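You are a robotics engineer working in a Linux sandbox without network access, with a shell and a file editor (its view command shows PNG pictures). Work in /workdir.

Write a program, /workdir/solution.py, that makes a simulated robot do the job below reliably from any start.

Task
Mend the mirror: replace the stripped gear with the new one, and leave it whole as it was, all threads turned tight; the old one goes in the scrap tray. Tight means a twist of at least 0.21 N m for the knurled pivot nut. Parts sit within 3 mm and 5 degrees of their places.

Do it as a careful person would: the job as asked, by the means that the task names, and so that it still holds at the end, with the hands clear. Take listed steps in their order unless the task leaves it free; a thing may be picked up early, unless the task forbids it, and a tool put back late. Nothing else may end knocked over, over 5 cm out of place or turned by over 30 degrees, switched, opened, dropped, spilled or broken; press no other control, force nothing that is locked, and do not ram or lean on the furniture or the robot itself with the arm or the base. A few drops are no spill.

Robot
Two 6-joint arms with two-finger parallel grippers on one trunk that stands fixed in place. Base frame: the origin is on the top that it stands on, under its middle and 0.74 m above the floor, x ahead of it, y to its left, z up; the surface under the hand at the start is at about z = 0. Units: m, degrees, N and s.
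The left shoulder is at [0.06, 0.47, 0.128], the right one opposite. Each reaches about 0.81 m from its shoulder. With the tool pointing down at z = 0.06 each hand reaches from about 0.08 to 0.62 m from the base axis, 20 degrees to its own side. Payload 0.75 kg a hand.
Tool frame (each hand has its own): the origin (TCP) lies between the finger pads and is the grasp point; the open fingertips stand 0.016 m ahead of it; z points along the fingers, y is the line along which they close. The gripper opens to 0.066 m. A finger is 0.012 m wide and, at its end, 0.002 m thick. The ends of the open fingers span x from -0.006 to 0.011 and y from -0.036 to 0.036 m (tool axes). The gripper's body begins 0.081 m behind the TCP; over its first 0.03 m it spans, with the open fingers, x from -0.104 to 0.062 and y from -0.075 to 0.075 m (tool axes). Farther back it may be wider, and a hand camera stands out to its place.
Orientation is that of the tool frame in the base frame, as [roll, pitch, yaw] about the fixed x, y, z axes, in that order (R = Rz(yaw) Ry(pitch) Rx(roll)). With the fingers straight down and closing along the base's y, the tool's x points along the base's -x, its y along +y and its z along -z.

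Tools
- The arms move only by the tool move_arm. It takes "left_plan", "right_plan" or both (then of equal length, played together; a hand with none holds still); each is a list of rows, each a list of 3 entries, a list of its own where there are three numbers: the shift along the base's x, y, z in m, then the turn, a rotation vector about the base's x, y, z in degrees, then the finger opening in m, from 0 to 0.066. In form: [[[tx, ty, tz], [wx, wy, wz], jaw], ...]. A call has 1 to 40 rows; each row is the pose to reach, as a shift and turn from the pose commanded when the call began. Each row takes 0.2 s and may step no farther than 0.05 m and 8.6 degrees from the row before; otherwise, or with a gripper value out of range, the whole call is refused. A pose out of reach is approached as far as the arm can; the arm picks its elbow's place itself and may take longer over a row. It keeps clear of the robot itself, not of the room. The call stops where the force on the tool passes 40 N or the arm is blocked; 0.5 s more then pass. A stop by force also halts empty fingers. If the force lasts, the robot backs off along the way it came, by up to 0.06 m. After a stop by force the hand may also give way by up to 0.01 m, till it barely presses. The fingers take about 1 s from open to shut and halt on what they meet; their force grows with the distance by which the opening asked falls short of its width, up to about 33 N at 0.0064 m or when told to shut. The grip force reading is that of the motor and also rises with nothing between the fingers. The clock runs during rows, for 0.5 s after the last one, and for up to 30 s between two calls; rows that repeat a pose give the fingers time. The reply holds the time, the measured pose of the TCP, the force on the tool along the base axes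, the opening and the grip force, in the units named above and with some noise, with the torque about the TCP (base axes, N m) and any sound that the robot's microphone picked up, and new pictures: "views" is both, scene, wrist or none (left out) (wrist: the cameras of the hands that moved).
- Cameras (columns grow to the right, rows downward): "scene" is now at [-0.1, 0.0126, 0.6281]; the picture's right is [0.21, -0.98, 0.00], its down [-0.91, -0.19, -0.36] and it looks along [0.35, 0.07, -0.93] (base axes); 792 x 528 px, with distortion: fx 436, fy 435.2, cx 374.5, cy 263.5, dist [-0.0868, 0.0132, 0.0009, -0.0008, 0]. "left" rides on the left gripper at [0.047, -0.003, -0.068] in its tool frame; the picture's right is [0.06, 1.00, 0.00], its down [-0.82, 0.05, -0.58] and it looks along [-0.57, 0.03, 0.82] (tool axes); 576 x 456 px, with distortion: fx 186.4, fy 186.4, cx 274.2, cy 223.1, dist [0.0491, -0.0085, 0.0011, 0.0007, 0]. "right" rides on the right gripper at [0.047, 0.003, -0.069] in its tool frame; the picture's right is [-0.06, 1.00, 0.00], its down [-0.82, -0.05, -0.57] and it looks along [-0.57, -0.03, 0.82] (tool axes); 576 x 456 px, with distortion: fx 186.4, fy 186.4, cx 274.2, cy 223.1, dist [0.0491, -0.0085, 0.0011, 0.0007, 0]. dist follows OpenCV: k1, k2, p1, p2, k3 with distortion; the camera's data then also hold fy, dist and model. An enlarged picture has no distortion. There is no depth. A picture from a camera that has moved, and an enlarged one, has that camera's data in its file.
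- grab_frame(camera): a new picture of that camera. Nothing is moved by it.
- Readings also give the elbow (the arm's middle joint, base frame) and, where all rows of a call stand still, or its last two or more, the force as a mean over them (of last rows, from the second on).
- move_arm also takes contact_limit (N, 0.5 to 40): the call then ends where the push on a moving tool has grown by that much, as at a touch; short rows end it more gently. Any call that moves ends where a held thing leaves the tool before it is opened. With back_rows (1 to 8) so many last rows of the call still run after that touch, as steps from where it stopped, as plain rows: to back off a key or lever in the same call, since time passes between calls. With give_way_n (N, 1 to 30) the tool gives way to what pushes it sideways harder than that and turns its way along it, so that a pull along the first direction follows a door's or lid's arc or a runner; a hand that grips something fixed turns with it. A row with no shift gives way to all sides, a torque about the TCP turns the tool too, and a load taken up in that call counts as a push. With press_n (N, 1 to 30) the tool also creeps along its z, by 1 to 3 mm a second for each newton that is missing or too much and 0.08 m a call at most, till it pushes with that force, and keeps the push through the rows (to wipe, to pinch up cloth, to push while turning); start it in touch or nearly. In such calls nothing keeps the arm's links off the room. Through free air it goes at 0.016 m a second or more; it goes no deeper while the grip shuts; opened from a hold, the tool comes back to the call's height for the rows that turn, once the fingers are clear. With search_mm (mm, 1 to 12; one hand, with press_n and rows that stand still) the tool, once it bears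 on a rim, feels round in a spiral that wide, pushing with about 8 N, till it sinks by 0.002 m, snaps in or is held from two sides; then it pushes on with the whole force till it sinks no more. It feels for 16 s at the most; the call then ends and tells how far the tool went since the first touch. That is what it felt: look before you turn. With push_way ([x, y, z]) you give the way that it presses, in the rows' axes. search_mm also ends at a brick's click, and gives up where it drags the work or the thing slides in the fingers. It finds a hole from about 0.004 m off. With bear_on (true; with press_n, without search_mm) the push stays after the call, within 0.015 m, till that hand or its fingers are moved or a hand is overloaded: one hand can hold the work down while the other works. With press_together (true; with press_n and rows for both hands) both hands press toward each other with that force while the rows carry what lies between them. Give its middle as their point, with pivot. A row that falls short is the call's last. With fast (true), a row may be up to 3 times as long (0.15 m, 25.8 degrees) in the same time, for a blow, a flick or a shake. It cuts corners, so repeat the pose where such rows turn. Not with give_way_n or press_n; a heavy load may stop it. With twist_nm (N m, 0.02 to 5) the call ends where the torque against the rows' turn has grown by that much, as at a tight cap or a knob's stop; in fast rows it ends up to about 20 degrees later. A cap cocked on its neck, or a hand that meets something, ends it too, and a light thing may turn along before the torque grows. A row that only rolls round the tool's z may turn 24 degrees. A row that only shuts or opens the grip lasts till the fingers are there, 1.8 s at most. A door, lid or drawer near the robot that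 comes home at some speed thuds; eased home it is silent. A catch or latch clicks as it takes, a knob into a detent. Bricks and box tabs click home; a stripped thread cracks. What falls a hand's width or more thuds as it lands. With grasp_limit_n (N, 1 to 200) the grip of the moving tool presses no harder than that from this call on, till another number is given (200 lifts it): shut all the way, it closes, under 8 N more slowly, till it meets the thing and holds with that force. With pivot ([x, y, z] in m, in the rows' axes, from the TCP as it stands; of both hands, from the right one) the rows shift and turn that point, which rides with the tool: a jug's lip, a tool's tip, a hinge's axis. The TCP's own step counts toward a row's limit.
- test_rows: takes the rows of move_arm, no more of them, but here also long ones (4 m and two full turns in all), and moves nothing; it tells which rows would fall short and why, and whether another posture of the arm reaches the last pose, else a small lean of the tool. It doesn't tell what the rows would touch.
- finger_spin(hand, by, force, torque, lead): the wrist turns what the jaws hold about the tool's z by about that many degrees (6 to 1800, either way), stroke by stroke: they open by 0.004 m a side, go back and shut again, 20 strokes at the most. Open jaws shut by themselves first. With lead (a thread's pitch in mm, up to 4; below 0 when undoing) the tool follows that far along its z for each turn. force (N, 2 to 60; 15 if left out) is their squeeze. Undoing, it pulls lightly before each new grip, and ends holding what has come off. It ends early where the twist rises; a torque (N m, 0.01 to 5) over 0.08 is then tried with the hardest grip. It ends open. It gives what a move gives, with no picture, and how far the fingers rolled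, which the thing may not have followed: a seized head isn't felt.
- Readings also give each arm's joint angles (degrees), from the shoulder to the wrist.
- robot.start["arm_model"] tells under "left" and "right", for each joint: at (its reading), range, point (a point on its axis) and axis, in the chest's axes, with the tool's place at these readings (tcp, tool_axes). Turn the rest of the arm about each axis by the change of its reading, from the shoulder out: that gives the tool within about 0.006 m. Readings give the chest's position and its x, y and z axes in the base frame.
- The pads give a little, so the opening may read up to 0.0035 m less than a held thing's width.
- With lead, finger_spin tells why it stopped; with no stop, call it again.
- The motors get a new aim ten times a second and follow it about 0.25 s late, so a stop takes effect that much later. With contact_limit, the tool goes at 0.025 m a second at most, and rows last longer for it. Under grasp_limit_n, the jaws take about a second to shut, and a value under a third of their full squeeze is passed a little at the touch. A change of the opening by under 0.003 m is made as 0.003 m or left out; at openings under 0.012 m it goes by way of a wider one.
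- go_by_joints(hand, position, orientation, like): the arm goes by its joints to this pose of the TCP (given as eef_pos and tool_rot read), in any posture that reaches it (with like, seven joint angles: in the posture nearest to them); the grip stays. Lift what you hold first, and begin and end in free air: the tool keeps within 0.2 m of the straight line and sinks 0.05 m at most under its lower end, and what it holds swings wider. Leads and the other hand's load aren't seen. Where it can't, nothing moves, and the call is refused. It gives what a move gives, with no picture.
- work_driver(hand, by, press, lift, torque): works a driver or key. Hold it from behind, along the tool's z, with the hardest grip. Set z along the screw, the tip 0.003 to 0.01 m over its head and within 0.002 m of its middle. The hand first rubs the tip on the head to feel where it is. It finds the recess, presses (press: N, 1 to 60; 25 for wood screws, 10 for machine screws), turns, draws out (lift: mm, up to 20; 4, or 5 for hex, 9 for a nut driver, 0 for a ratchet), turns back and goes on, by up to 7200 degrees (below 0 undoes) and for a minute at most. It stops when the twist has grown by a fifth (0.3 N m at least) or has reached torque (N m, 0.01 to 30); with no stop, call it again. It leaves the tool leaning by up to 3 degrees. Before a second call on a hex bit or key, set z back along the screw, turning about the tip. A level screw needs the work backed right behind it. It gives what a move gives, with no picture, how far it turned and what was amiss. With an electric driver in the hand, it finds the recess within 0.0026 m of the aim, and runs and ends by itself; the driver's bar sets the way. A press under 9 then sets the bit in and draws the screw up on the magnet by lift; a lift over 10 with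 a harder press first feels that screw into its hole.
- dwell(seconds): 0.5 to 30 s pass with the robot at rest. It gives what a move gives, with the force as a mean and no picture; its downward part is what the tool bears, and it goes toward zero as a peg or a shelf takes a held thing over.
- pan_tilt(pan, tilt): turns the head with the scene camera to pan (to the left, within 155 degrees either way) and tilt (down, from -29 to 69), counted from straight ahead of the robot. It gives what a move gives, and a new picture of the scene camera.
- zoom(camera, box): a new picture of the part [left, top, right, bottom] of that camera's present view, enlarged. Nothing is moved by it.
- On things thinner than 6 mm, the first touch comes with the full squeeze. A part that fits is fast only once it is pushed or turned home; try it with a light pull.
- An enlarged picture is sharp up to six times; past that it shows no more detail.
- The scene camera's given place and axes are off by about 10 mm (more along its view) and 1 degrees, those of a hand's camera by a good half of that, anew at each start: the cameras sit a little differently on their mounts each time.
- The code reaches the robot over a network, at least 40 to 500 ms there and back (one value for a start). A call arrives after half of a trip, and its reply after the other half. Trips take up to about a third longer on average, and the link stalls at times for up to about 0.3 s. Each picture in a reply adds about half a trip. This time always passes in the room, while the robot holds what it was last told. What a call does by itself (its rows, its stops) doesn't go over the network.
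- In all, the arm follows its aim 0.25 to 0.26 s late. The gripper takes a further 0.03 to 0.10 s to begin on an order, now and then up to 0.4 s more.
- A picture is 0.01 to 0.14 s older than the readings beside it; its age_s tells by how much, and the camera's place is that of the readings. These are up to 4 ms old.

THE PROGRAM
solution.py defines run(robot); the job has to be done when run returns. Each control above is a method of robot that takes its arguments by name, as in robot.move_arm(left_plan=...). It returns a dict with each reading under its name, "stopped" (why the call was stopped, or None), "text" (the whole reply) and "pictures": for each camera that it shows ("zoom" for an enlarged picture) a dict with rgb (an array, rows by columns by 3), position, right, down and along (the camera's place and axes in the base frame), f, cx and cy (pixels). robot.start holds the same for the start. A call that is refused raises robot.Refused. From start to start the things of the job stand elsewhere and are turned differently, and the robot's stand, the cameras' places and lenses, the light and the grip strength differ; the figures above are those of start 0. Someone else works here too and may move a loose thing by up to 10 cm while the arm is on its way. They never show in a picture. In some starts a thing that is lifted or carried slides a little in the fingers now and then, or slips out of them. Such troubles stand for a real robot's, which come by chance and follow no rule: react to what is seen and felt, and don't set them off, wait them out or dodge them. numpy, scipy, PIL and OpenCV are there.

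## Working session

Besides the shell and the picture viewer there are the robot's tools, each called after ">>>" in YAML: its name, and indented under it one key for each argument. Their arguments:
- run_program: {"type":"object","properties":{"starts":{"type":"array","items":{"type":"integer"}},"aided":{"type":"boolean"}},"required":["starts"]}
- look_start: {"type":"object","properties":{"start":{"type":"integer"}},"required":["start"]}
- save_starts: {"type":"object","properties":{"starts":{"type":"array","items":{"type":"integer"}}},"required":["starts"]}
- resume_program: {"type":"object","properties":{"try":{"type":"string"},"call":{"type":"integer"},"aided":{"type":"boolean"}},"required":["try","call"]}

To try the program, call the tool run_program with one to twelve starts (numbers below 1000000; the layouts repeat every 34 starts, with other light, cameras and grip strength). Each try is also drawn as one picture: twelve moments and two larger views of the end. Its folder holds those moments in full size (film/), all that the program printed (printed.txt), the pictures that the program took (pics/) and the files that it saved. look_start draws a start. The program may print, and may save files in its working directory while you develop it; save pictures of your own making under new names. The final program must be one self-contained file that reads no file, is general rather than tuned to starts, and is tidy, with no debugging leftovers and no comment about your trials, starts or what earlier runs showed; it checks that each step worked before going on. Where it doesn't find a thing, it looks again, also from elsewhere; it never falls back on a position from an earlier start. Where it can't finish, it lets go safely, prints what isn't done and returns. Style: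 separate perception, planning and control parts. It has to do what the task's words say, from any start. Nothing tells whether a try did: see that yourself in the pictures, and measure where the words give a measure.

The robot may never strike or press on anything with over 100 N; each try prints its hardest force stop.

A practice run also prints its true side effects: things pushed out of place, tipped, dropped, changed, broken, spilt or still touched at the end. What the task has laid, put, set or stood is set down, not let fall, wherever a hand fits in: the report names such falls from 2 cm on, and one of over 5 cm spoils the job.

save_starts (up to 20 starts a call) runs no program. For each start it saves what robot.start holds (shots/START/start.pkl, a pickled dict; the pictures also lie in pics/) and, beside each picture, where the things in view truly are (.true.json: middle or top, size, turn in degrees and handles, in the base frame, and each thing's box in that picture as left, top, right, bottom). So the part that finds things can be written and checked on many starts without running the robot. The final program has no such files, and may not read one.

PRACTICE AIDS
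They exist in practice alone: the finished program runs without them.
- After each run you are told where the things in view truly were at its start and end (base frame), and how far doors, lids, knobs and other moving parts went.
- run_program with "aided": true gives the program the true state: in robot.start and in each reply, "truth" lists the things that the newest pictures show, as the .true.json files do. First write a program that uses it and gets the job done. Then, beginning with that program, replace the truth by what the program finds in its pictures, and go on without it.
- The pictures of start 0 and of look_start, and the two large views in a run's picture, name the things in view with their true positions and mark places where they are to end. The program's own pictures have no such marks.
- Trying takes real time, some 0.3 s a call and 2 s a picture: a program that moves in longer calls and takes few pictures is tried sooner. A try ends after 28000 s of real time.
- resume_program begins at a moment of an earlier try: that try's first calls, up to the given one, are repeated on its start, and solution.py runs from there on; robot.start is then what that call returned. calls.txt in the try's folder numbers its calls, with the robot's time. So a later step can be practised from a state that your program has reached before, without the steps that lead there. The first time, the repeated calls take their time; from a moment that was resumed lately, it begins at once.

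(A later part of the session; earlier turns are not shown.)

```bash
cd /workdir && cat src/a_base.py src/b_things.py
```

```text
"""Replace the stripped gear in a door mirror's fold drive.

The drive is a stack on a post (gear, thrust ring, spring, knurled nut) under a cover.
The arm on the post's side takes the stack apart and builds it up again with the new
gear; the old gear goes to the scrap tray, by way of the other arm where that is needed.

Parts of this file: geometry, the things, perception, planning, control, the job.
Units are metres, radians and newtons. Poses are 4 x 4 matrices.
"""
from dataclasses import dataclass

import cv2
import numpy as np
from scipy import ndimage
from scipy.optimize import least_squares
from scipy.spatial.transform import Rotation


class Trouble(Exception):
    """A step could not be done."""


# ======================================================================================
# Geometry
# ======================================================================================

DEG = np.pi / 180
UP = np.array([0.0, 0.0, 1.0])


def turn(vector):
    """Rotation matrix of a rotation vector."""
    return cv2.Rodrigues(np.array(vector, float))[0]


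def turn_vector(matrix):
    return Rotation.from_matrix(matrix).as_rotvec()


def about_z(angle):
    c, s = np.cos(angle), np.sin(angle)
    return np.array([[c, -s, 0], [s, c, 0], [0, 0, 1]])


def about_y(angle):
    c, s = np.cos(angle), np.sin(angle)
    return np.array([[c, 0, s], [0, 1, 0], [-s, 0, c]])


def pose(position=(0, 0, 0), axes=None):
    result = np.eye(4)
    result[:3, 3] = position
    if axes is not None:
        result[:3, :3] = axes
    return result


def inverse(frame):
    return pose(-frame[:3, :3].T @ frame[:3, 3], frame[:3, :3].T)


def place(frame, points):
    """Points given in a frame, seen from outside it."""
    return np.asarray(points, float) @ frame[:3, :3].T + frame[:3, 3]


def shifted(frame, shift):
    return pose(shift) @ frame


def raised(frame, height):
    return shifted(frame, height * UP)


def nudged(frame, step):
    """The frame turned about its origin by step[:3] and shifted by step[3:]."""
    return pose(frame[:3, 3] + step[3:], turn(step[:3]) @ frame[:3, :3])


def difference(frame, other):
    """The step that nudges the other frame onto this one."""
    return np.r_[turn_vector(frame[:3, :3] @ other[:3, :3].T), frame[:3, 3] - other[:3, 3]]


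def upright(position, heading=0.0):
    return pose(position, about_z(heading))


def hanging(position, heading):
    """Tool pose with the fingers straight down and the tool's x along the heading."""
    return pose(position, about_z(heading) @ np.diag([1.0, -1.0, -1.0]))


def heading_of(frame):
    return np.arctan2(frame[1, 0], frame[0, 0])


def tilt_of(frame):
    """Angle between the frame's z axis and the vertical, up or down."""
    return np.arccos(min(1.0, abs(frame[2, 2])))


def wrapped(angle):
    return (angle + np.pi) % (2 * np.pi) - np.pi


def unit(vectors):
    return vectors / np.maximum(np.linalg.norm(vectors, axis=-1, keepdims=True), 1e-12)


def length(vector):
    return float(np.linalg.norm(vector))


def grid(*axes):
    return np.stack(np.meshgrid(*axes, indexing="ij"), -1).reshape(-1, len(axes))


class Kinematics:
    """One arm's chain: base, shoulder, elbow, forearm roll, wrist pitch, tool roll."""

    UPPER_ARM, FOREARM, HAND, CRANK = 0.3059, 0.300, 0.1997, 11.25 * DEG
    LOW = np.array([-170, -100, 20, -170, 12, -170]) * DEG
    HIGH = np.array([170, 68, 172, 170, 123, 170]) * DEG

    def __init__(self, side):
        self.shoulder = np.array([0.06, 0.47 * side, 0.128])

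    def links(self, joints):
        """The elbow, the wrist and the tool's pose at these joint angles."""
        base = about_z(joints[0])
        forearm = base @ about_y(joints[1] + joints[2])
        axes = forearm @ about_z(joints[3]) @ about_y(joints[4]) @ about_z(joints[5])
        elbow = self.shoulder + self.UPPER_ARM * (base @ about_y(joints[1] + self.CRANK))[:, 2]
        wrist = elbow + self.FOREARM * forearm[:, 2]
        return elbow, wrist, pose(wrist + self.HAND * axes[:, 2], axes)

    def tool(self, joints):
        return self.links(joints)[2]

    def joints(self, tool):
        """Joint angles for a tool pose, elbow up; the arm is stretched if it is too far."""
        upper, fore = self.UPPER_ARM, self.FOREARM
        wrist = tool[:3, 3] - self.HAND * tool[:3, 2] - self.shoulder
        bend = np.arccos(np.clip((wrist @ wrist - upper**2 - fore**2) / (2 * upper * fore), -1, 1))
        lean = (np.arctan2(np.hypot(*wrist[:2]), wrist[2])
                - np.arctan2(fore * np.sin(bend), upper + fore * np.cos(bend)))
        base = np.arctan2(wrist[1], wrist[0])
        rest = (about_z(base) @ about_y(lean + bend)).T @ tool[:3, :3]
        return np.array([base, lean - self.CRANK, bend + self.CRANK,
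                         np.arctan2(rest[1, 2], rest[0, 2]), np.arccos(np.clip(rest[2, 2], -1, 1)),
                         np.arctan2(rest[2, 1], -rest[2, 0])])

    def allows(self, joints):
        return bool(np.all(joints > self.LOW) and np.all(joints < self.HIGH))


class Solid:
    """A box, or an upright cylinder, about the origin of its frame."""

    def __init__(self, frame, half, round_=False, bevel=0.0):
        self.frame, self.half, self.round, self.bevel = frame, np.array(half, float), round_, bevel

    @classmethod
    def box(cls, low, high, bevel=0.0):
        low, high = np.array(low, float), np.array(high, float)
        return cls(pose((low + high) / 2), (high - low) / 2, bevel=bevel)

    @classmethod
    def drum(cls, x, y, radius, bottom, top):
        return cls(pose([x, y, (bottom + top) / 2]), [radius, radius, (top - bottom) / 2], True)

    def moved(self, frame):
        return Solid(frame @ self.frame, self.half, self.round, self.bevel)

    def distance(self, points):
        """Distance of each point from the surface, below zero inside."""
        local = (points - self.frame[:3, 3]) @ self.frame[:3, :3]
        if self.round:
            over = np.stack([np.hypot(local[..., 0], local[..., 1]), abs(local[..., 2])], -1)
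            over = over - self.half[1:]
        else:
            over = abs(local) - self.half + self.bevel
        outside = np.linalg.norm(np.maximum(over, 0), axis=-1)
        return outside + np.minimum(over.max(-1), 0) - self.bevel

    def hides(self, eye, points, slack=0.0012):
        """Whether the solid stands between the eye and each point."""
        start = place(inverse(self.frame), eye)
        way = (points - eye) @ self.frame[:3, :3]
        way = np.where(abs(way) < 1e-9, 1e-9, way)
        near, far = (-self.half - start) / way, (self.half - start) / way
        enter, leave = np.minimum(near, far).max(1), np.maximum(near, far).min(1)
        if self.round:
            a, b = (way[:, :2] ** 2).sum(1), way[:, :2] @ start[:2]
            root = np.sqrt(np.maximum(b * b - a * (start[:2] @ start[:2] - self.half[0] ** 2), 0))
            enter, leave = np.maximum(enter, (-b - root) / a), np.minimum(leave, (-b + root) / a)
        return (enter < np.minimum(leave, 1 - slack / np.linalg.norm(way, axis=1))) & (leave > 0)


# An outline is an array with one row per edge sample: the point, the edge's direction
# and a shade. Seen along the edge from the camera's side, shade 1 means darker on the
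# left, -1 darker on the right, and 0 that it may be either.

def segment(start, end, count, shade=0):
    start, end = np.array(start, float), np.array(end, float)
    share = (np.arange(count)[:, None] + 0.5) / count
    return np.c_[start + share * (end - start), np.tile(unit(end - start), (count, 1)),
                 np.full(count, shade)]


def circle(radius, height, count, shade=0, middle=(0.0, 0.0)):
    angle = np.arange(count) * 2 * np.pi / count
    cos, sin, flat = np.cos(angle), np.sin(angle), np.zeros(count)
    return np.c_[middle[0] + radius * cos, middle[1] + radius * sin, flat + height,
                 -sin, cos, flat, flat + shade]


def polygon(corners, spacing, shade=0, trim=0.0):
    """The sides of a closed polygon, leaving out a length at each corner."""
    corners = np.array(corners, float)
    sides = []
    for start, end in zip(corners, np.roll(corners, -1, 0)):
        cut = trim * unit(end - start)
        count = max(1, round((length(end - start) - 2 * trim) / spacing))
        sides.append(segment(start + cut, end - cut, count, shade))
    return np.vstack(sides)


def rectangle(x0, x1, half_y, height, spacing, shade=0, trim=0.0):
    corners = [(x0, -half_y, height), (x1, -half_y, height), (x1, half_y, height), (x0, half_y, height)]
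    return polygon(corners, spacing, shade, trim)


def moved_outline(frame, outline):
    return np.c_[place(frame, outline[:, :3]), outline[:, 3:6] @ frame[:3, :3].T, outline[:, 6]]


def box_outline(box, eye, spacing, shade=1, creases=False):
    """The silhouette of a box with rounded edges, and its creases if they are wanted."""
    viewer, core, edges = place(inverse(box.frame), eye), box.half - box.bevel, []
    for along, first, second in ((0, 1, 2), (1, 2, 0), (2, 0, 1)):
        for signs in ((1, 1), (1, -1), (-1, 1), (-1, -1)):
            corner, run = np.zeros(3), np.zeros(3)
            corner[[first, second]], run[along] = core[[first, second]] * signs, core[along]
            facing = viewer[[first, second]] * signs > box.half[[first, second]]
            count = max(1, round(2 * core[along] / spacing))
            if facing[0] != facing[1]:
                outward = unit(np.cross(run, viewer - corner))
                if outward @ corner < 0:
                    outward, run = -outward, -run
                corner = corner + box.bevel * outward
                edges.append(segment(corner - run, corner + run, count, shade))
            elif facing[0] and creases:
                edges.append(segment(corner - run, corner + run, max(1, count // 2)))
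    return moved_outline(box.frame, np.vstack(edges))


def unhidden(outline, eye, solids):
    hidden = np.any([solid.hides(eye, outline[:, :3]) for solid in solids], 0)
    return outline[~hidden]


# ======================================================================================
# The things
# ======================================================================================

# The fingers, in the tool frame. They taper toward their tips, which touch first.
WIDE_OPEN = 0.066
TIP_AHEAD, TIP_NEAR, TIP_FAR, TIP_THICKNESS = 0.016, 0.0087, -0.0011, 0.0019
FINGER_BACK = np.array([-0.362, 0.1016, -1.0])
FINGER_RIDGE = np.array([0.2024, 0.44, -1.0])


def finger_corners(gap, depth):
    """Corners of the cross-section of the finger on the +y side, this far behind its tip."""
    far, inner = TIP_FAR + depth * FINGER_BACK[0], gap / 2 + depth * FINGER_BACK[1]
    near, outer = TIP_NEAR + depth * FINGER_RIDGE[0], gap / 2 + TIP_THICKNESS + depth * FINGER_RIDGE[1]
    return np.array([[x, y, TIP_AHEAD - depth] for x in (far, near) for y in (inner, outer)])


# The mirror on its plate. Its frame lies on the table under the post, x toward the mirror's head.
PLATE = Solid.box([-0.110, -0.062, 0.0], [0.1003, 0.062, 0.011])
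BRACKET = Solid.box([-0.096, -0.058, 0.011], [-0.084, 0.058, 0.078])
SAIL = Solid.box([-0.084, -0.050, 0.011], [-0.064, 0.055, 0.080])
STALK = Solid.box([-0.070, -0.032, 0.011], [0.060, 0.032, 0.052])
CARRIER = Solid.box([-0.031, -0.0291, 0.052], [0.085, 0.0291, 0.0594])
RIM = Solid.box([-0.0247, -0.0246, 0.0594], [0.0535, 0.0246, 0.0668])
MOTOR = Solid.drum(0.0413, 0.0, 0.010, 0.06, 0.096)
HEAD = Solid.box([0.070, -0.038, 0.048], [0.275, 0.040, 0.170], bevel=0.02)
BOLTS = grid([-0.050, 0.085], [-0.049, 0.049], [0.015])
POST_TOP, POST_RADIUS, SHANK_TOP, SHANK_RADIUS = 0.1316, 0.0053, 0.111, 0.008
MIRROR_BODY = (PLATE, BRACKET, SAIL, STALK, CARRIER, RIM, MOTOR, HEAD)


@dataclass(frozen=True, eq=False)
class Part:
    """A part of the drive. Its frame lies in the middle of its underside, z up.

    radius is half of its width in the grip, seat its height when mounted, and grip_height
    where the fingertips take it. rims are the circles at its top, as radius and depth.
    """
    name: str
    radius: float
    height: float
    seat: float
    grip_height: float
    rims: tuple = ()
    teeth: int = 0

    @property
    def body(self):
        if self is COVER:
            return Solid.box([-0.043, -0.028, 0.0], [0.043, 0.028, self.height], bevel=0.0045)
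        return Solid.drum(0.0, 0.0, self.radius, 0.0, self.height)

    @property
    def mounted(self):
        """Its pose in the mirror's frame."""
        return pose([0.016 if self is COVER else 0.0, 0.0, self.seat])


OLD_GEAR = Part("stripped gear", 0.020, 0.015, 0.068, 0.006, ((0.0090, 0.0),), 24)
NEW_GEAR = Part("new gear", 0.020, 0.015, 0.068, 0.006, ((0.0090, 0.0),), 24)
RING = Part("thrust ring", 0.018, 0.010, 0.083, 0.004,
            ((0.018, 0.0007), (0.0173, 0.0), (0.0095, 0.0), (0.0085, 0.001)))
SPRING = Part("pivot spring", 0.014, 0.024, 0.093, 0.011, ((0.0138, 0.0015), (0.0108, 0.0015)))
NUT = Part("pivot nut", 0.016, 0.014, 0.1168, 0.005,
           ((0.016, 0.0005), (0.0155, 0.0), (0.0072, 0.0), (0.0063, 0.0009)))
COVER = Part("drive cover", 0.028, 0.078, 0.0622, 0.050)
```

```bash
cd /workdir && cat src/c1_edges.py src/c2_models.py
```

```text
# ======================================================================================
# Perception
# ======================================================================================

class Shot:
    """A picture with its lens, the camera's pose, and a mask of what is not the robot's hand."""

    def __init__(self, picture, frame=None):
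        self.rgb = np.asarray(picture["rgb"])
        self.size = np.array(self.rgb.shape[1::-1])
        self.focal = np.array([picture["f"], picture.get("fy", picture["f"])], float)
        self.middle = np.array([picture["cx"], picture["cy"]], float)
        self.dist = np.array(picture.get("dist", np.zeros(5)), float)
        self.frame = self.given_frame(picture) if frame is None else frame
        self.free = np.ones(self.rgb.shape[:2], bool)
        level = max(60.0, float(np.percentile(self.rgb, 92)))
        self.tone = cv2.GaussianBlur(np.sqrt(self.rgb.astype(np.float32) / level + 0.01), (0, 0), 0.8)

    @staticmethod
    def given_frame(picture):
        left, _, right = np.linalg.svd(np.c_[picture["right"], picture["down"], picture["along"]])
        return pose(picture["position"], left @ right)

    @property
    def eye(self):
        return self.frame[:3, 3]

    def project(self, points):
        local = (np.asarray(points, float) - self.eye) @ self.frame[:3, :3]
        depth = np.maximum(local[..., 2], 1e-4)
        x, y = local[..., 0] / depth, local[..., 1] / depth
        if self.dist.any():
            k1, k2, p1, p2 = self.dist[:4]
            r = np.minimum(x * x + y * y, 5.0)
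            gain = 1 + k1 * r + k2 * r * r
            x, y = (x * gain + 2 * p1 * x * y + p2 * (r + 2 * x * x),
                    y * gain + 2 * p2 * x * y + p1 * (r + 2 * y * y))
        return np.stack([x, y], -1) * self.focal + self.middle

    def rays(self, pixels):
        lens = np.array([[self.focal[0], 0, self.middle[0]], [0, self.focal[1], self.middle[1]], [0, 0, 1]])
        flat = cv2.undistortPoints(np.array(pixels, float).reshape(-1, 1, 2), lens, self.dist).reshape(-1, 2)
        return np.c_[flat, np.ones(len(flat))] @ self.frame[:3, :3].T

    def on_level(self, pixels, height):
        """Where the pixels' rays meet a horizontal plane."""
        rays = self.rays(pixels)
        return self.eye + rays * ((height - self.eye[2]) / np.minimum(rays[:, 2], -1e-3))[:, None]

    def cells(self, pixels):
        """Row and column indices of pixels, held inside the picture."""
        whole = np.clip(np.rint(pixels), 0, self.size - 1).astype(int)
        return whole[..., 1], whole[..., 0]

    def shows(self, pixels, border=3):
        inside = np.all((pixels > border) & (pixels < self.size - 1 - border), -1)
        return inside & self.free[self.cells(pixels)]

    def sample(self, image, pixels):
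        pixels = np.clip(pixels, -1e4, 1e4).astype(np.float32)
        return cv2.remap(image, pixels[..., 0], pixels[..., 1], cv2.INTER_LINEAR,
                         borderMode=cv2.BORDER_REPLICATE)

    def trace(self, outline):
        """Pixels of an outline's samples, and the unit normals of its image there."""
        pixels = self.project(outline[:, :3])
        along = unit(self.project(outline[:, :3] + 1e-5 * outline[:, 3:6]) - pixels)
        return pixels, np.c_[-along[:, 1], along[:, 0]]

    def edges_near(self, pixels, normals, shades, reach):
        """For each pixel, the offset along its normal to the likeliest edge, and its strength."""
        steps = np.arange(-reach - 1, reach + 1.01, 0.5)
        along = np.c_[normals[:, 1], -normals[:, 0]]
        lines = pixels[:, None] + steps[:, None] * normals[:, None]
        profile = sum(self.sample(self.tone, lines + side * along[:, None]) for side in (-1.5, 0, 1.5)) / 3
        slope, steps = profile[:, 2:] - profile[:, :-2], steps[1:-1]
        strength = np.linalg.norm(slope, axis=2)
        strength[slope.sum(2) * shades[:, None] < 0] = 0
        peak = np.zeros(strength.shape, bool)
        peak[:, 1:-1] = (strength[:, 1:-1] >= strength[:, 2:]) & (strength[:, 1:-1] > strength[:, :-2])
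        merit = np.sqrt(strength) * np.exp(-0.5 * (steps / (0.7 * reach)) ** 2) * peak
        best = np.clip(merit.argmax(1), 1, len(steps) - 2)
        rows = np.arange(len(best))
        before, at, after = (strength[rows, best + k] for k in (-1, 0, 1))
        refine = 0.25 * (before - after) / np.minimum(before - 2 * at + after, -1e-9)
        return steps[best] + np.clip(refine, -0.5, 0.5), at * peak[rows, best]

    def slopes(self, blur):
        """Brightness gradient of the picture, softly capped, for a search that tolerates offsets."""
        grey = cv2.GaussianBlur(self.tone.mean(2), (0, 0), blur)
        slope = np.stack([cv2.Sobel(grey, cv2.CV_32F, 1, 0), cv2.Sobel(grey, cv2.CV_32F, 0, 1)], -1)
        slope *= blur / 8
        return slope / (np.linalg.norm(slope, axis=2, keepdims=True) + 0.03) * self.free[..., None]


@dataclass
class Fit:
    """A pose found in pictures; support is the share of the visible outline that lies on edges."""
    frame: np.ndarray
    support: float
    seen: int


FAINTEST_EDGE = 0.02


def visible_edges(shot, outline_of, frame):
    """The samples of a thing's outline that the shot can show: outline, pixels and normals."""
    outline = moved_outline(frame, outline_of(place(inverse(frame), shot.eye)))
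    pixels, normals = shot.trace(outline)
    shown = shot.shows(pixels)
    return outline[shown], pixels[shown], normals[shown]


def fit_outline(views, start, spread, reaches, expected=None):
    """Refine a pose until the outlines lie on the pictures' edges.

    views holds (shot, outline_of) pairs, where outline_of gives the outline that an eye
    at some place in the thing's frame sees. spread is how far the pose may be from the
    expected one, in turn and shift; reaches are the search widths in pixels, round by round.
    """
    frame, expected = start, start if expected is None else expected
    stiffness = np.diag(np.asarray(spread, float) ** -2)
    hits = []
    for reach in reaches:
        slopes, offsets, hits = [], [], []
        for shot, outline_of in views:
            outline, pixels, normals = visible_edges(shot, outline_of, frame)
            if not len(outline):
                continue
            offset, strength = shot.edges_near(pixels, normals, outline[:, 6], reach)
            found = strength > FAINTEST_EDGE
            pull = np.stack([((shot.project(outline[:, :3] + 1e-5 * axis) - pixels) * normals).sum(1)
                             for axis in np.eye(3)], 1) / 1e-5
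            slopes.append(np.c_[np.cross(outline[:, :3] - frame[:3, 3], pull), pull][found])
            offsets.append(offset[found])
            hits.append(found & (abs(offset) < 1.2))
        if not slopes:
            return Fit(frame, 0.0, 0)
        slopes, offsets, step = np.vstack(slopes), np.concatenate(offsets), np.zeros(6)
        away = difference(frame, expected)
        for scale in np.maximum(reach * np.array([0.5, 0.35, 0.25, 0.2]), 0.5):
            weights = 1 / (1 + ((offsets - slopes @ step) / scale) ** 2) / (2 * scale) ** 2
            step = np.linalg.solve(slopes.T @ (weights[:, None] * slopes) + stiffness,
                                   slopes.T @ (weights * offsets) - stiffness @ away)
        frame = nudged(frame, step)
    hits = np.concatenate(hits)
    return Fit(frame, float(hits.mean()), len(hits))


def best_shifts(shot, outline_of, frame, shifts, count, blur=2.0, slopes=None):
    """The few shifts of a pose, far apart in the picture, at which its outline best meets edges."""
    outline = moved_outline(frame, outline_of(place(inverse(frame), shot.eye)))
    outline = outline[::max(1, len(outline) // 160)]
    normals = shot.trace(outline)[1]
    pixels = shot.project(outline[None, :, :3] + shifts[:, None])
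    slopes = shot.slopes(blur) if slopes is None else slopes
    across = (slopes[shot.cells(pixels)] * normals).sum(2)
    shown = shot.shows(pixels)
    merits = (np.where(outline[:, 6] == 0, 0.6 * abs(across), across * outline[:, 6]) * shown).sum(1)
    merits = merits / (shown.sum(1) + 0.25 * len(outline))
    probes, chosen = pixels[:, ::len(outline) // 6], []
    for _ in range(count):
        best = int(merits.argmax())
        chosen.append((float(merits[best]), shifted(frame, shifts[best])))
        merits = np.where(abs(probes - probes[best]).max((1, 2)) < 2.5 * blur, -1, merits)
    return chosen


# ---- The hand as its own camera sees it ----------------------------------------------

def finger_outline(gap):
    """The fingers' edges against the background, in the tool frame."""
    edges = []
    for side in (-1, 1):
        near = np.array([TIP_NEAR, side * gap / 2, TIP_AHEAD])
        far = np.array([TIP_FAR, side * gap / 2, TIP_AHEAD])
        back, ridge = FINGER_BACK * [1, side, 1], FINGER_RIDGE * [1, side, 1]
        outer = near + [0, side * TIP_THICKNESS, 0]
        edges += [segment(near - [0.001, 0, 0], far + [0.001, 0, 0], 8, side),
                  segment(far + 0.001 * back, far + 0.045 * back, 30, side),
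                  segment(outer + 0.001 * ridge, outer + 0.025 * ridge, 24, -side)]
    return np.vstack(edges)


def mask_fingers(shot, tool, gap):
    """Mark the pixels that the fingers cover."""
    covered = np.zeros(shot.rgb.shape[:2], np.uint8)
    for side in (-1, 1):
        outline = [place(tool, finger_corners(gap, depth) * [1, side, 1]) for depth in np.arange(0, 0.066, 0.005)]
        for ahead, behind in zip(outline, outline[1:]):
            corners = np.clip(shot.project(np.vstack([ahead, behind])), -3000, 3000)
            cv2.fillConvexPoly(covered, cv2.convexHull(np.rint(corners).astype(np.int32)), 1)
    shot.free = cv2.dilate(covered, np.ones((7, 7), np.uint8)) == 0


def find_fingers(shots, gaps):
    """Where the tool frame truly lies, from shots whose poses are given in the supposed tool frame."""
    views = [(shot, lambda eye, gap=gap: finger_outline(gap)) for shot, gap in zip(shots, gaps)]
    across = np.arange(-0.012, 0.0121, 0.001)
    shifts = grid(across, across, np.arange(-0.028, 0.0281, 0.002)) @ shots[0].frame[:3, :3].T
    spread = [0.012] * 3 + [0.01] * 3
    fits = [fit_outline(views, start, spread, (10, 7, 5, 3, 2, 2), np.eye(4))
            for _, start in best_shifts(*views[0], np.eye(4), shifts, 3, blur=3.0)]
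    return max(fits, key=lambda fit: fit.support)


# ---- The mirror and its parts --------------------------------------------------------

def part_outline(part, eye):
    """The edges of a part that an eye at this place in its frame sees."""
    if part is COVER:
        return box_outline(part.body, eye, 0.002)
    core = Solid.drum(0.0, 0.0, part.radius - 0.0004, 0.0, part.height - 0.0008)
    edges = []
    for radius, depth in part.rims:
        rim = circle(radius, part.height - depth, 48)
        if depth > 0.0 and part is not SPRING:
            facing = unit(rim[:, :2]) @ unit(eye[:2]) * (1 if radius > 0.012 else -1)
            rim = rim[facing > -0.3]
        edges.append(rim)
    if part.teeth:
        pitch = 2 * np.pi / part.teeth
        tooth = ((0.0177, -0.36), (0.020, -0.14), (0.020, 0.14), (0.0177, 0.36))
        corners = [about_z((index + share) * pitch) @ [radius, 0, part.height]
                   for index in range(part.teeth) for radius, share in tooth]
        return np.vstack(edges + [polygon(corners, 0.002)])
    edges.append(unhidden(circle(part.radius, 0.0005, 64, 1), eye, [core]))
    if np.hypot(*eye[:2]) > 1.2 * part.radius:
        for side in (-1, 1):
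            angle = np.arctan2(eye[1], eye[0]) + side * np.arccos(part.radius / np.hypot(*eye[:2]))
            foot = about_z(angle) @ [part.radius, 0, 0]
            edges.append(segment(foot, foot + part.height * UP, round(part.height / 0.002), side))
    return np.vstack(edges)


def mirror_outline(eye, mounted):
    """The edges of the mirror's plate and drive that an eye sees, with these parts on it."""
    corners = np.array([about_z(angle) @ [0, 0.0058, 0] for angle in np.arange(6) * 60 * DEG])
    edges = [box_outline(PLATE, eye, 0.005), box_outline(BRACKET, eye, 0.005, creases=True)]
    edges += [polygon(bolt + corners, 0.002, 1) for bolt in BOLTS]
    solids = [*MIRROR_BODY, *(part.body.moved(part.mounted) for part in mounted if part is not COVER)]
    if COVER in mounted:
        cover = COVER.body.moved(COVER.mounted)
        outline = box_outline(cover, eye, 0.003)
        edges.append(outline[outline[:, 2] > 0.075])
        solids.append(Solid(cover.frame, cover.half - 0.002))
    else:
        deck = rectangle(-0.031, 0.060, 0.0291, 0.0594, 0.004)
        edges += [deck[deck[:, 0] < 0.059],
                  rectangle(-0.0247, 0.0535, 0.0246, 0.0668, 0.004),
                  rectangle(-0.0217, 0.0519, 0.0218, 0.0668, 0.004),
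                  circle(POST_RADIUS, POST_TOP, 24)]
        solids += [Solid.drum(0, 0, SHANK_RADIUS, 0.06, SHANK_TOP), Solid.drum(0, 0, 0.005, 0.06, POST_TOP)]
    return unhidden(np.vstack(edges), eye, solids)


def fit_part(shots, part, start, spread, reaches):
    """Refine a part's pose; the teeth of a gear are tried in several positions."""
    views = [(shot, lambda eye: part_outline(part, eye)) for shot in shots]
    phases = np.arange(4) * np.pi / 2 / part.teeth if part.teeth else [0.0]
    fits = [fit_outline(views, start @ pose(axes=about_z(phase)), spread, reaches) for phase in phases]
    return max(fits, key=lambda fit: fit.support)
```

```bash
cd /workdir && cat src/d1_paths.py src/e1_arm.py dev/rec.py dev/ld.py dev/x2.py
```

```text
# ======================================================================================
# Planning
# ======================================================================================

def straight_path(chain, start, goal):
    """Joint angles along the straight way from one tool pose to another."""
    step = difference(goal, start)
    count = 2 + int(length(step[3:]) / 0.01 + length(step[:3]) / (5 * DEG))
    return np.array([chain.joints(nudged(start, share * step)) for share in np.linspace(0, 1, count)])


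def swing_path(chain, start, goal):
    """Joint angles from one tool pose to another, swinging round the shoulder at a steady height."""
    def polar(tool):
        joints = chain.joints(tool)
        out = tool[:3, 3] - chain.shoulder
        bearing = np.arctan2(out[1], out[0])
        roll = bearing - joints[0] + joints[5]
        lean = turn_vector(about_z(-bearing) @ tool[:3, :3] @ about_z(-roll) @ about_y(-np.pi))
        return np.r_[bearing, np.hypot(*out[:2]), tool[2, 3], roll, lean]

    def tool_at(bearing, radius, height, roll, *lean):
        position = chain.shoulder * [1, 1, 0] + about_z(bearing) @ [radius, 0, height]
        return pose(position, about_z(bearing) @ turn(lean) @ about_y(np.pi) @ about_z(roll))

    first, last = polar(start), polar(goal)
    count = 2 + int(max(abs(last - first) / [3 * DEG, 0.015, 0.015, 10 * DEG, 0.1, 0.1, 0.1]))
    return np.array([chain.joints(tool_at(*between)) for between in np.linspace(first, last, count)])


def paced(chain, path, pace):
    """Joint angles row by row along a path, within the steps allowed, easing in and out."""
    tools = [chain.tool(joints) for joints in path]
    steps = np.array([difference(after, before) for before, after in zip(tools, tools[1:])])
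    rolls_only = np.ptp(path[:, :5], axis=0).max() < 1e-6
    effort = np.maximum(np.linalg.norm(steps[:, 3:], axis=1) / pace,
                        np.linalg.norm(steps[:, :3], axis=1) / ((22 if rolls_only else 6.5) * DEG))
    effort = np.r_[0, np.cumsum(effort + 1e-9)]
    ease = [0.3, 0.65] if effort[-1] > 2 and pace > 0.01 else []
    speeds = np.array(ease + [1.0] * int(np.ceil(effort[-1] - 2 * sum(ease))) + ease[::-1])
    marks = np.r_[0, np.cumsum(speeds)] / speeds.sum() * effort[-1]
    return np.stack([np.interp(marks, effort, angles) for angles in path.T], 1)


def zoom_box(shot, points):
    """The part of a view that holds the points, in the view's own proportions."""
    pixels = np.clip(shot.project(points), 0, shot.size)
    low, high = pixels.min(0), pixels.max(0)
    size = shot.size * np.clip(((high - low) / shot.size).max(), 0.2, 0.9)
    corner = np.clip((low + high - size) / 2, 0, shot.size - size)
    return [int(value) for value in np.r_[corner, corner + size]]


# ======================================================================================
# Control
# ======================================================================================

class Link:
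    """The robot's controls, and the newest readings that came back from them."""

    def __init__(self, robot):
        self.robot = robot
        self.readings = dict(robot.start)

    def call(self, control, **arguments):
        try:
            reply = getattr(self.robot, control)(**arguments)
        except self.robot.Refused as refusal:
            raise Trouble(f"{control} was refused: {refusal}") from refusal
        self.readings.update(reply)
        return reply


class Arm:
    """One arm with its gripper and camera. Poses and joint angles here are the true ones.

    The motors read each joint off by an offset, which pictures of the mirror reveal. Each
    joint also rests off its aim by a sag, and trails it by its friction while it moves.
    """

    FRICTION = np.array([0.10, 0.45, 0.28, 0.10, 0.12, 0.08]) * DEG
    STILL = np.array([0.03, 0.05, 0.04, 0.06, 0.05, 0.15]) * DEG
    MOST_ROWS = 40

    def __init__(self, link, name):
        self.link, self.name = link, name
        self.chain = Kinematics(1 if name == "left" else -1)
        self.aim = self.read_pose
        self.jaw = WIDE_OPEN
        self.offsets = np.zeros(6)
        self.sag = np.zeros(6)
        self.lens = Shot(link.call("grab_frame", camera=name)["pictures"][name])
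        self.given_mount = inverse(self.read_pose) @ self.lens.frame
        self.mount = self.given_mount

    # ---- Readings

    def reading(self, what):
        return np.array(self.link.readings[f"{self.name}_{what}"], float)

    @property
    def read_pose(self):
        axes = Rotation.from_euler("xyz", self.reading("tool_rot"), degrees=True).as_matrix()
        return pose(self.reading("eef_pos"), axes)

    @property
    def joints(self):
        return self.chain.joints(self.read_pose) + self.offsets

    @property
    def pose(self):
        return self.chain.tool(self.joints)

    @property
    def gap(self):
        return float(self.reading("finger_gap"))

    # ---- Pictures

    def look(self, points=None):
        """A shot from the hand's camera: the whole view, or enlarged around some points."""
        if points is None:
            picture = self.link.call("grab_frame", camera=self.name)["pictures"][self.name]
        else:
            self.lens.frame = self.pose @ self.mount
            picture = self.link.call("zoom", camera=self.name, box=zoom_box(self.lens, points))["pictures"]["zoom"]
        read = self.chain.joints(Shot.given_frame(picture) @ inverse(self.given_mount))
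        tool = self.chain.tool(read + self.offsets)
        shot = Shot(picture, tool @ self.mount)
        mask_fingers(shot, tool, self.gap)
        return shot

    def calibrate_camera(self):
        """Find how the camera sits on the hand from what it sees of the fingers."""
        shots, gaps = [], []
        for gap in (WIDE_OPEN, 0.028):
            if gap < WIDE_OPEN:
                self.set_jaw(gap)
            shot = self.look(place(self.pose, grid([-0.022, 0.016], [-0.04, 0.04], [-0.005, TIP_AHEAD])))
            shot.frame, shot.free[:] = self.given_mount, True
            shots.append(shot)
            gaps.append(self.gap)
        self.jaw = WIDE_OPEN
        fit = find_fingers(shots, gaps)
        if fit.support > 0.7:
            self.mount = inverse(fit.frame) @ self.given_mount
        return fit.support > 0.7

    # ---- Motion

    def send(self, aims, **options):
        """Play aims given as read poses; returns why the robot stopped, if it did."""
        for first in range(0, len(aims), self.MOST_ROWS):
            batch = aims[first:first + self.MOST_ROWS]
            steps = [difference(aim, self.aim) for aim in batch]
            rows = [[step[3:].tolist(), (step[:3] / DEG).tolist(), self.jaw] for step in steps]
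            stopped = self.link.call("move_arm", **{f"{self.name}_plan": rows}, **options)["stopped"]
            self.aim = self.read_pose if stopped else batch[-1]
            if stopped:
                return stopped
        return None

    def aim_for(self, joints, moving=0):
        return self.chain.tool(joints - self.offsets + self.sag + moving * self.FRICTION)

    def follow(self, path, pace=0.035, free=True, **options):
        """Move along a path of joint angles, at most pace metres a row.

        In free air, what the joints then miss corrects their sag. Against something it is the push.
        """
        rows = paced(self.chain, path, pace)
        aims, moving, turned_at = [], np.zeros(6), rows[0].copy()
        for joints in rows[1:]:
            gone = abs(joints - turned_at) > self.STILL
            moving = np.where(gone, np.sign(joints - turned_at), moving)
            turned_at = np.where(gone, joints, turned_at)
            aims.append(self.aim_for(joints, moving))
        if free:
            aims += [aims[-1], self.aim_for(rows[-1])]
        stopped = self.send(aims, **options)
        if free and not stopped:
            self.sag += np.clip(0.7 * (rows[-1] - self.joints) * abs(moving), -0.6 * DEG, 0.6 * DEG)
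        return stopped

    def line_to(self, goal, pace=0.02, **options):
        return self.follow(straight_path(self.chain, self.pose, goal), pace, **options)

    def settle(self, goal, within=0.0006, tries=5):
        """Correct the pose until it is this near the goal sideways, and nearly so in height."""
        for _ in range(tries):
            miss = difference(goal, self.pose)
            if length(miss[3:5]) < within and abs(miss[5]) < 2 * within and length(miss[:3]) < 12 * within:
                return True
            if self.line_to(goal):
                break
        return False

    def set_jaw(self, opening, **options):
        self.jaw = float(np.clip(opening, 0.0, WIDE_OPEN))
        return self.send([self.aim], **options)


# ---------------- dev recording ----------------
import pickle as _pk
np.set_printoptions(precision=4, suppress=True, linewidth=200)
LOG = []; NOTE = []
_call = Link.call
def _logged(self, control, **a):
    r = _call(self, control, **a)
    LOG.append((control, a, {k: v for k, v in r.items() if k not in ('pictures', 'text')}, list(r.get('pictures', {}) or {})))
    if r.get('stopped'): print('   [%d] stop: %s' % (len(LOG), str(r['stopped'])[:150]))
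    return r
Link.call = _logged
_look = Arm.look
def _looked(self, *a, **k):
    s = _look(self, *a, **k); s.call = len(LOG)
    NOTE.append(dict(call=len(LOG), arm=self.name, frame=s.frame.copy(), mount=self.mount.copy(), given=self.given_mount.copy(), gap=self.gap, offsets=self.offsets.copy(), tag=TAG[0], truth=self.link.readings.get('truth')))
    return s
Arm.look = _looked
TAG = ['']
def dump(): _pk.dump((LOG, NOTE), open('log.pkl', 'wb'))
def fmt(d): return '%s deg %s mm' % (np.degrees(d[:3]).round(2), (d[3:] * 1e3).round(1))
def truth(link, name):
    for t in link.readings.get('truth', []):
        if name in t['name']: return t
"""load src modules into one namespace + dev helpers"""
import glob,json,pickle,sys,time
for _f in sorted(glob.glob('/workdir/src/*.py')): exec(compile(open(_f).read(),_f,'exec'))
np.set_printoptions(precision=4,suppress=True,linewidth=180)
def pic(path):
    j=json.load(open(path+'.json')); j['rgb']=cv2.imread(path+'.png')[:,:,::-1].copy(); return j
def rpy(v): return Rotation.from_euler('xyz',v,degrees=True).as_matrix()
def canvas(shot,scale=1,gamma=.7):
    im=(255*(shot.rgb/255.)**gamma).astype(np.uint8); im[~shot.free]=im[~shot.free]//2+np.array([60,0,60],np.uint8)
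    return cv2.resize(im,None,fx=scale,fy=scale,interpolation=cv2.INTER_CUBIC)
def dots(im,px,scale=1,col=(0,255,0),r=1):
    for p in px:
        if abs(p).max()<5000: cv2.circle(im,tuple(np.round(((p+.5)*scale-.5)*16).astype(int).tolist()),int(16*r),col,-1,cv2.LINE_AA,4)
    return im
def sheet(ims,cols,path='/tmp/m.png',labels=None):
    h=max(i.shape[0] for i in ims); w=max(i.shape[1] for i in ims); rows=-(-len(ims)//cols); S=np.zeros((rows*h,cols*w,3),np.uint8)
    for k,i in enumerate(ims):
        if labels: cv2.putText(i,str(labels[k]),(4,14),cv2.FONT_HERSHEY_SIMPLEX,.45,(0,255,255),1,cv2.LINE_AA)
        S[k//cols*h:k//cols*h+i.shape[0],k%cols*w:k%cols*w+i.shape[1]]=i
    cv2.imwrite(path,S[:,:,::-1])
def fmt(d): return '%s deg %s mm'%(np.degrees(d[:3]).round(2),(d[3:]*1e3).round(1))
def load(run):
    "shots taken through Arm.look in a recorded run (matched from the end of the pics folder)"
    LOG,NOTE=pickle.load(open(f'/workdir/runs/{run}/log.pkl','rb')); files=sorted(glob.glob(f'/workdir/runs/{run}/pics/*.png'))
    calls=[i+1 for i,(c,a,r,pics) in enumerate(LOG) for _ in pics]; byc=dict(zip(calls,files[-len(calls):])); out=[]
    for n in NOTE:
        s=Shot(pic(byc[n['call']][:-4]),n['frame']); s.tool=n['frame']@inverse(n['mount']); mask_fingers(s,s.tool,n['gap']); s.n=n; s.name=byc[n['call']].split('/')[-1][:-4]; out.append(s)
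    return out
def overlay(s,outline_of,frame,scale=1):
    O,px,n=visible_edges(s,outline_of,frame); im=canvas(s,scale)
    if len(O):
        off,st=s.edges_near(px,n,O[:,6],2); ok=(st>.02)&(abs(off)<1.2); dots(im,px[ok],scale); dots(im,px[~ok],scale,(255,0,0))
    return im
def run(robot):
    link = Link(robot); arms = {n: Arm(link, n) for n in ('left', 'right')}; a = arms['left']
    try:
        a.calibrate_camera(); a.offsets = np.array([-1.25, .2, -.6, .75, -1.55, .4]) * DEG
        def go(goal, z=.2):
            here = a.pose; up = lambda T: shifted(T, [0, 0, max(0, z - T[2, 3])])
            a.follow(np.vstack([straight_path(a.chain, here, up(here)), swing_path(a.chain, up(here), up(goal)), straight_path(a.chain, up(goal), goal)]))
        def see(p, r=.026):
            a.look(np.array(p) + grid([-r, r], [-r, r], [0, .015]))
        go(hanging([.25, .36, .3], 150 * DEG)); go(hanging([.2, .33, .2], 90 * DEG)); a.look()
        for t in link.readings['truth']: print(t['name'], t.get('centre'), t.get('tilt'))
        go(hanging([.135, .101, .165], 90 * DEG)); TAG[0] = 'bare'; a.look(); see([.135, .101, .115], .015)
        for name in ('new gear', 'ring', 'nut', 'spring', 'stripped'):
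            t = None
            for c, k, r, p in LOG:
                for u in r.get('truth', []):
                    if name in u['name'] and 'centre' in u: t = u
            if t is None: print('no', name); continue
            TAG[0] = name; c = np.array(t['centre']); print(name, t)
            go(hanging(c + [0, 0, .09], 120 * DEG)); a.look(); see(c)
            a.line_to(hanging(c + [0, 0, .045], 120 * DEG)); see(c)
    finally:
        dump()
```

View /workdir/start0/pics/000_scene.png

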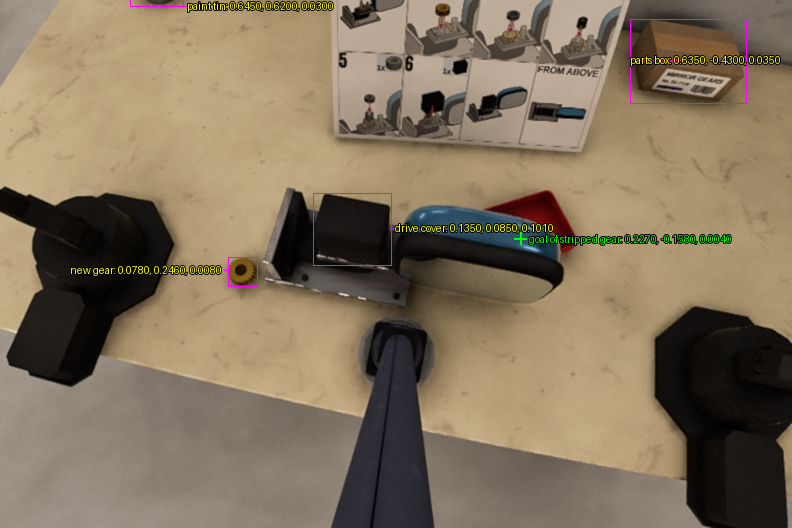

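```bash
cd /workdir && cat shots/0/pics/*scene.true.json | head -c 5000; ls shots/0 shots/0/pics; cat dev/x1.py; cat dev/t_part.py; cat dev/ba4.py
```

```text
{"time_s": 0.0, "things": [{"name": "new gear", "centre": [0.078, 0.246, 0.008], "size": [0.04, 0.04, 0.015], "yaw": -74.0, "tilt": 0, "foot_top_z": [0.0, 0.015], "box": [228, 257, 257, 286]}, {"name": "drive cover", "centre": [0.135, 0.085, 0.101], "size": [0.086, 0.056, 0.077], "yaw": -90.0, "tilt": 0, "foot_top_z": [0.062, 0.14], "box": [313, 193, 391, 265]}, {"name": "scrap", "top": [0.227, -0.158, 0.004], "size": [0.124, 0.094], "yaw": -59.0}, {"name": "paint tin", "centre": [0.645, 0.62, 0.03], "size": [0.08, 0.08, 0.06], "yaw": -84.0, "tilt": 0, "foot_top_z": [0.0, 0.06], "box": [130, -31, 183, 6]}, {"name": "parts box", "centre": [0.635, -0.43, 0.035], "size": [0.16, 0.11, 0.07], "yaw": -85.0, "tilt": 0, "foot_top_z": [0.0, 0.07], "box": [630, 19, 746, 103]}]}shots/0:
pics
start.pkl

shots/0/pics:
000_left.json
000_left.png
000_left.true.json
000_right.json
000_right.png
000_right.true.json
000_scene.json
000_scene.png
000_scene.true.json
def run(robot):
    global DITHER
    link = Link(robot); arms = {n: Arm(link, n) for n in ('left', 'right')}
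    cov = truth(link, 'cover'); yaw = cov['yaw'] * DEG
    F = upright(np.r_[cov['centre'][:2], 0], yaw) @ pose([-.015, 0, 0])
    try:
        for a in arms.values():
            TAG[0] = 'fingers'; print(a.name, a.calibrate_camera(), fmt(difference(a.mount, a.given_mount)))
        w = arms['left' if yaw < 0 else 'right']; o = arms['right' if yaw < 0 else 'left']
        def go(a, goal, z=.3):
            here = a.pose; up = lambda T: shifted(T, [0, 0, max(0, z - T[2, 3])])
            a.follow(np.vstack([straight_path(a.chain, here, up(here)), swing_path(a.chain, up(here), up(goal)), straight_path(a.chain, up(goal), goal)]))
            print(a.name, 'miss', fmt(difference(a.pose, goal)))
        box = place(F, grid([-.125, .11], [-.07, .07], [0, .11]))
        sgn = np.sign(yaw)
        home = lambda a: hanging([.28, -.47 * (1 if a.name == 'right' else -1), .3], np.pi)
        go(o, home(o)); go(w, home(w))
        link.call('pan_tilt', pan=0, tilt=69)
        link.call('zoom', camera='scene', box=zoom_box(Shot(link.readings['pictures']['scene']), place(F, grid([-.14, .3], [-.07, .07], [0, .17]))))
        link.call('pan_tilt', pan=0, tilt=45)
        if yaw < 0: link.call('pan_tilt', pan=0, tilt=0)
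        TAG[0] = 'cover'
        for u, v, z, az in ((0, 0, .3, 0), (.03, 0, .24, 0), (.03, 0, .24, 60), (0, .06 * -sgn, .3, -120), (-.02, 0, .2, 0), (-.15, 0, .28, 0), (.1, 0, .28, 0)):
            go(w, hanging(place(F, [u, v, z]), yaw + np.pi + az * DEG * -sgn * -1), z=z); w.look(); w.look(box)
        rng = np.random.default_rng(0); TAG[0] = 'x'
        go(w, hanging(place(F, [0, 0, .2]), yaw + np.pi), z=.2)
        for k in range(8):
            DITHER = 1.5 * DEG * (k % 2)
            goal = nudged(hanging(place(F, [0, 0, .19]), yaw + np.pi), np.r_[rng.normal(size=3) * .01, rng.uniform(-1, 1, 3) * .012]); out = []
            for i in range(3): w.line_to(goal); d = difference(w.pose, goal); out.append('%s %.1f' % ((d[3:] * 1e3).round(1), length(d[:3]) / DEG))
            print(k % 2, ' | '.join(out), (w.sag / DEG).round(1))
        DITHER = 1.5 * DEG
        go(w, home(w)); TAG[0] = 'cover'
        for u, z in ((.3, .3), (.2, .3)):
            go(o, hanging(place(F, [u, 0, z]), yaw)); o.look(); o.look(box)
        go(o, home(o))
    finally:
        dump()
from ld import *
S=load('014_start0'); F=upright([.135,.101,0],-np.pi/2); ims=[]
oo=lambda eye:mirror_outline(eye,())
B=[s for s in S if s.n['tag']=='bare'][:2]
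f=fit_outline([(s,oo) for s in B],F,[.03]*3+[.01]*3,(10,7,5,3,2)); print(f.support,fmt(difference(f.frame,F))); ims.append(overlay(B[1],oo,f.frame))
for tag,part,c in(('new gear',NEW_GEAR,[.078,.246,0]),('nut',NUT,[.169,.307,0]),('spring',SPRING,[.22,.364,0]),('stripped',RING,[.292,.364,.015])):
    for s in [s for s in S if s.n['tag']==tag][1:]:
        oo=lambda eye:part_outline(part,eye); r=np.arange(-.006,.0061,.0005); t=time.time()
        c0=best_shifts(s,oo,pose(c),grid(r,r,[-.003,0,.003]),1,3)[0][1]
        f=fit_part([s],part,c0,[.03,.03,.1]+[.005]*3,(8,6,4,3,2,2)); print(part.name,'%.2f'%f.support,fmt(difference(f.frame,pose(c))),'%.1f'%(time.time()-t))
    ims.append(overlay(s,oo,f.frame,2)[150:-100,270:-270])
sheet(ims,3)
from ld import *
M=dict(p0=-.110,p1=.100,pv=.0617,pz=.0113,b0=-.094,b1=-.082,bv=.058,bz=.08,c0=-.028,c1=.058,cv=.028,cz=.1395,cb=.004,zb=.015)
def model(m,eye,keep=None):
    plate=Solid.box([m['p0'],-m['pv'],0],[m['p1'],m['pv'],m['pz']]); br=Solid.box([m['b0'],-m['bv'],m['pz']],[m['b1'],m['bv'],m['bz']])
    cov=Solid.box([m['c0'],-m['cv'],.0605],[m['c1'],m['cv'],m['cz']],m['cb'])
    occ=[plate,br,Solid.box([m['c0']+.002,-m['cv']+.002,.06],[m['c1']-.002,m['cv']-.002,m['cz']-.002]),Solid.box([-.09,-.03,0],[.08,.03,.059]),Solid.box([-.083,-.045,.012],[-.064,.05,.078]),Solid.box([.07,-.036,.05],[.28,.042,.175])]
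    bolts=[polygon([(u+.0058*np.sin(-a),v+.0058*np.cos(a),m['zb']) for a in np.arange(6)*np.pi/3],.003,1) for u in(-.05,.085) for v in(-.049,.049)]
    parts=[box_outline(plate,eye,.005),box_outline(br,eye,.005,1,True),box_outline(cov,eye,.003)]+bolts
    O=np.vstack(parts); G=np.concatenate([[i]*len(p) for i,p in enumerate(parts)])
    ok=~np.any([s.hides(eye,O[:,:3]) for s in occ],0)&~((G==2)&(O[:,2]<.075))
    return O,ok
def outline_of(eye):
    O,ok=model(M,eye); return O[ok]
def load(run):
    LOG,NOTE=pickle.load(open(f'../runs/{run}/log.pkl','rb')); files=sorted(glob.glob(f'../runs/{run}/pics/*.png'))[3:]; k=0; byc={}
    for i,(c,a,r,pics) in enumerate(LOG):
        if c!='move_arm' and pics: byc[i+1]=files[k][:-4]; k+=1
    out=[]
    for n in NOTE:
        s=Shot(pic(byc[n['call']]),n['frame']); mask_fingers(s,n['frame']@inverse(n['mount']),n['gap']); s.n=n; s.name=byc[n['call']][8:]; out.append(s)
    return out
if __name__=='__main__':
  V=[]
  for run,F,arm in(('013_start0',upright([.135,.1,0],-np.pi/2),'left'),('013_start5',upright([.165,-.15,0],np.pi/2),'right')):
    S=[s for s in load(run) if s.n['tag']=='cover' and s.n['arm']==arm]; K=Kinematics(1 if arm=='left' else -1)
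    s=S[1]; t=time.time(); r=np.arange(-.05,.0501,.002); c=[]; sl=s.slopes(2.5)
    for yaw in(-4,0,4): c+=best_shifts(s,outline_of,F@pose(axes=about_z(yaw*DEG)),grid(r,r,[-.02,0,.02]),2,2.5,sl)
    fits=[fit_outline([(s,outline_of)],f,[.06]*3+[.03]*3,(10,7,5,3,3),F) for _,f in c]; print([round(x[0],2) for x in c],[round(f.support,2) for f in fits],time.time()-t)
    f=max(fits,key=lambda f:f.support); tool=lambda s:s.frame@inverse(s.n['mount'])
    d=K.joints(F@inverse(f.frame)@tool(s))-K.joints(tool(s)); print(np.degrees(d))
    for s in S:
        s.read=K.joints(tool(s)); s.K=K; s.F=F; s.frame=inverse(F)@K.tool(s.read+d)@s.n['mount']
        f=fit_outline([(s,outline_of)],np.eye(4),[.03]*3+[.01]*3,(8,5,4,3)); s.frame=inverse(f.frame)@s.frame; V.append(s)
  keys=[k for k in M if k!='zb']
  for reach in(8,5,4,3,3,2):
    nk=len(keys); H=np.eye(nk+6*len(V))*1e4; g=np.zeros(len(H)); allr=[]
    for i,s in enumerate(V):
        O,ok=model(M,s.eye); px,n=s.trace(O); ok&=s.shows(px); off,st=s.edges_near(px,n,O[:,6],reach); ok&=st>.02
        J=np.zeros((len(O),len(H)))
        for j,k in enumerate(keys):
            O2=model(dict(M,**{k:M[k]+1e-7}),s.eye)[0]
            if len(O2)==len(O): J[:,j]=((s.project(O2[:,:3])-px)*n).sum(1)/1e-7
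        for j in range(6): J[:,nk+6*i+j]=((s.project(place(nudged(np.eye(4),np.eye(6)[j]*1e-6),O[:,:3]))-px)*n).sum(1)/1e-6
        w=ok/(1+(off/(reach*.3))**2); H+=J.T@(w[:,None]*J); g+=J.T@(w*off); allr.append(abs(off[ok]))
    x=np.linalg.solve(H,g)
    for j,k in enumerate(keys): M[k]+=x[j]
    for i,s in enumerate(V): s.frame=inverse(nudged(np.eye(4),x[nk+6*i:nk+6*i+6]))@s.frame
  print({k:round(float(v),4) for k,v in M.items()},np.median(np.concatenate(allr)))
  for s in V: print(s.name,np.degrees(s.read).round(0),np.degrees(s.K.joints(s.F@s.frame@inverse(s.n['mount']))-s.read).round(2))
  pickle.dump((M,[(s.name,s.frame) for s in V]),open('/tmp/ba4.pkl','wb'))
  sheet([dots(canvas(s),s.project(outline_of(s.eye)[:,:3])) for s in(V[1],V[5],V[11],V[15],V[21],V[23])],3)
  def tri(*obs):
    A=0;b=0
    for s,p in obs: d=unit(s.rays([p])[0]); P=np.eye(3)-np.outer(d,d); A=A+P; b=b+P@s.eye
    return np.linalg.solve(A,b)
  print(tri((V[5],(87,184)),(V[11],(158,81))),tri((V[5],(110,196)),(V[11],(161,106))),tri((V[15],(178,82)),(V[21],(243,375))),tri((V[15],(399,46)),(V[21],(87,213))))
```

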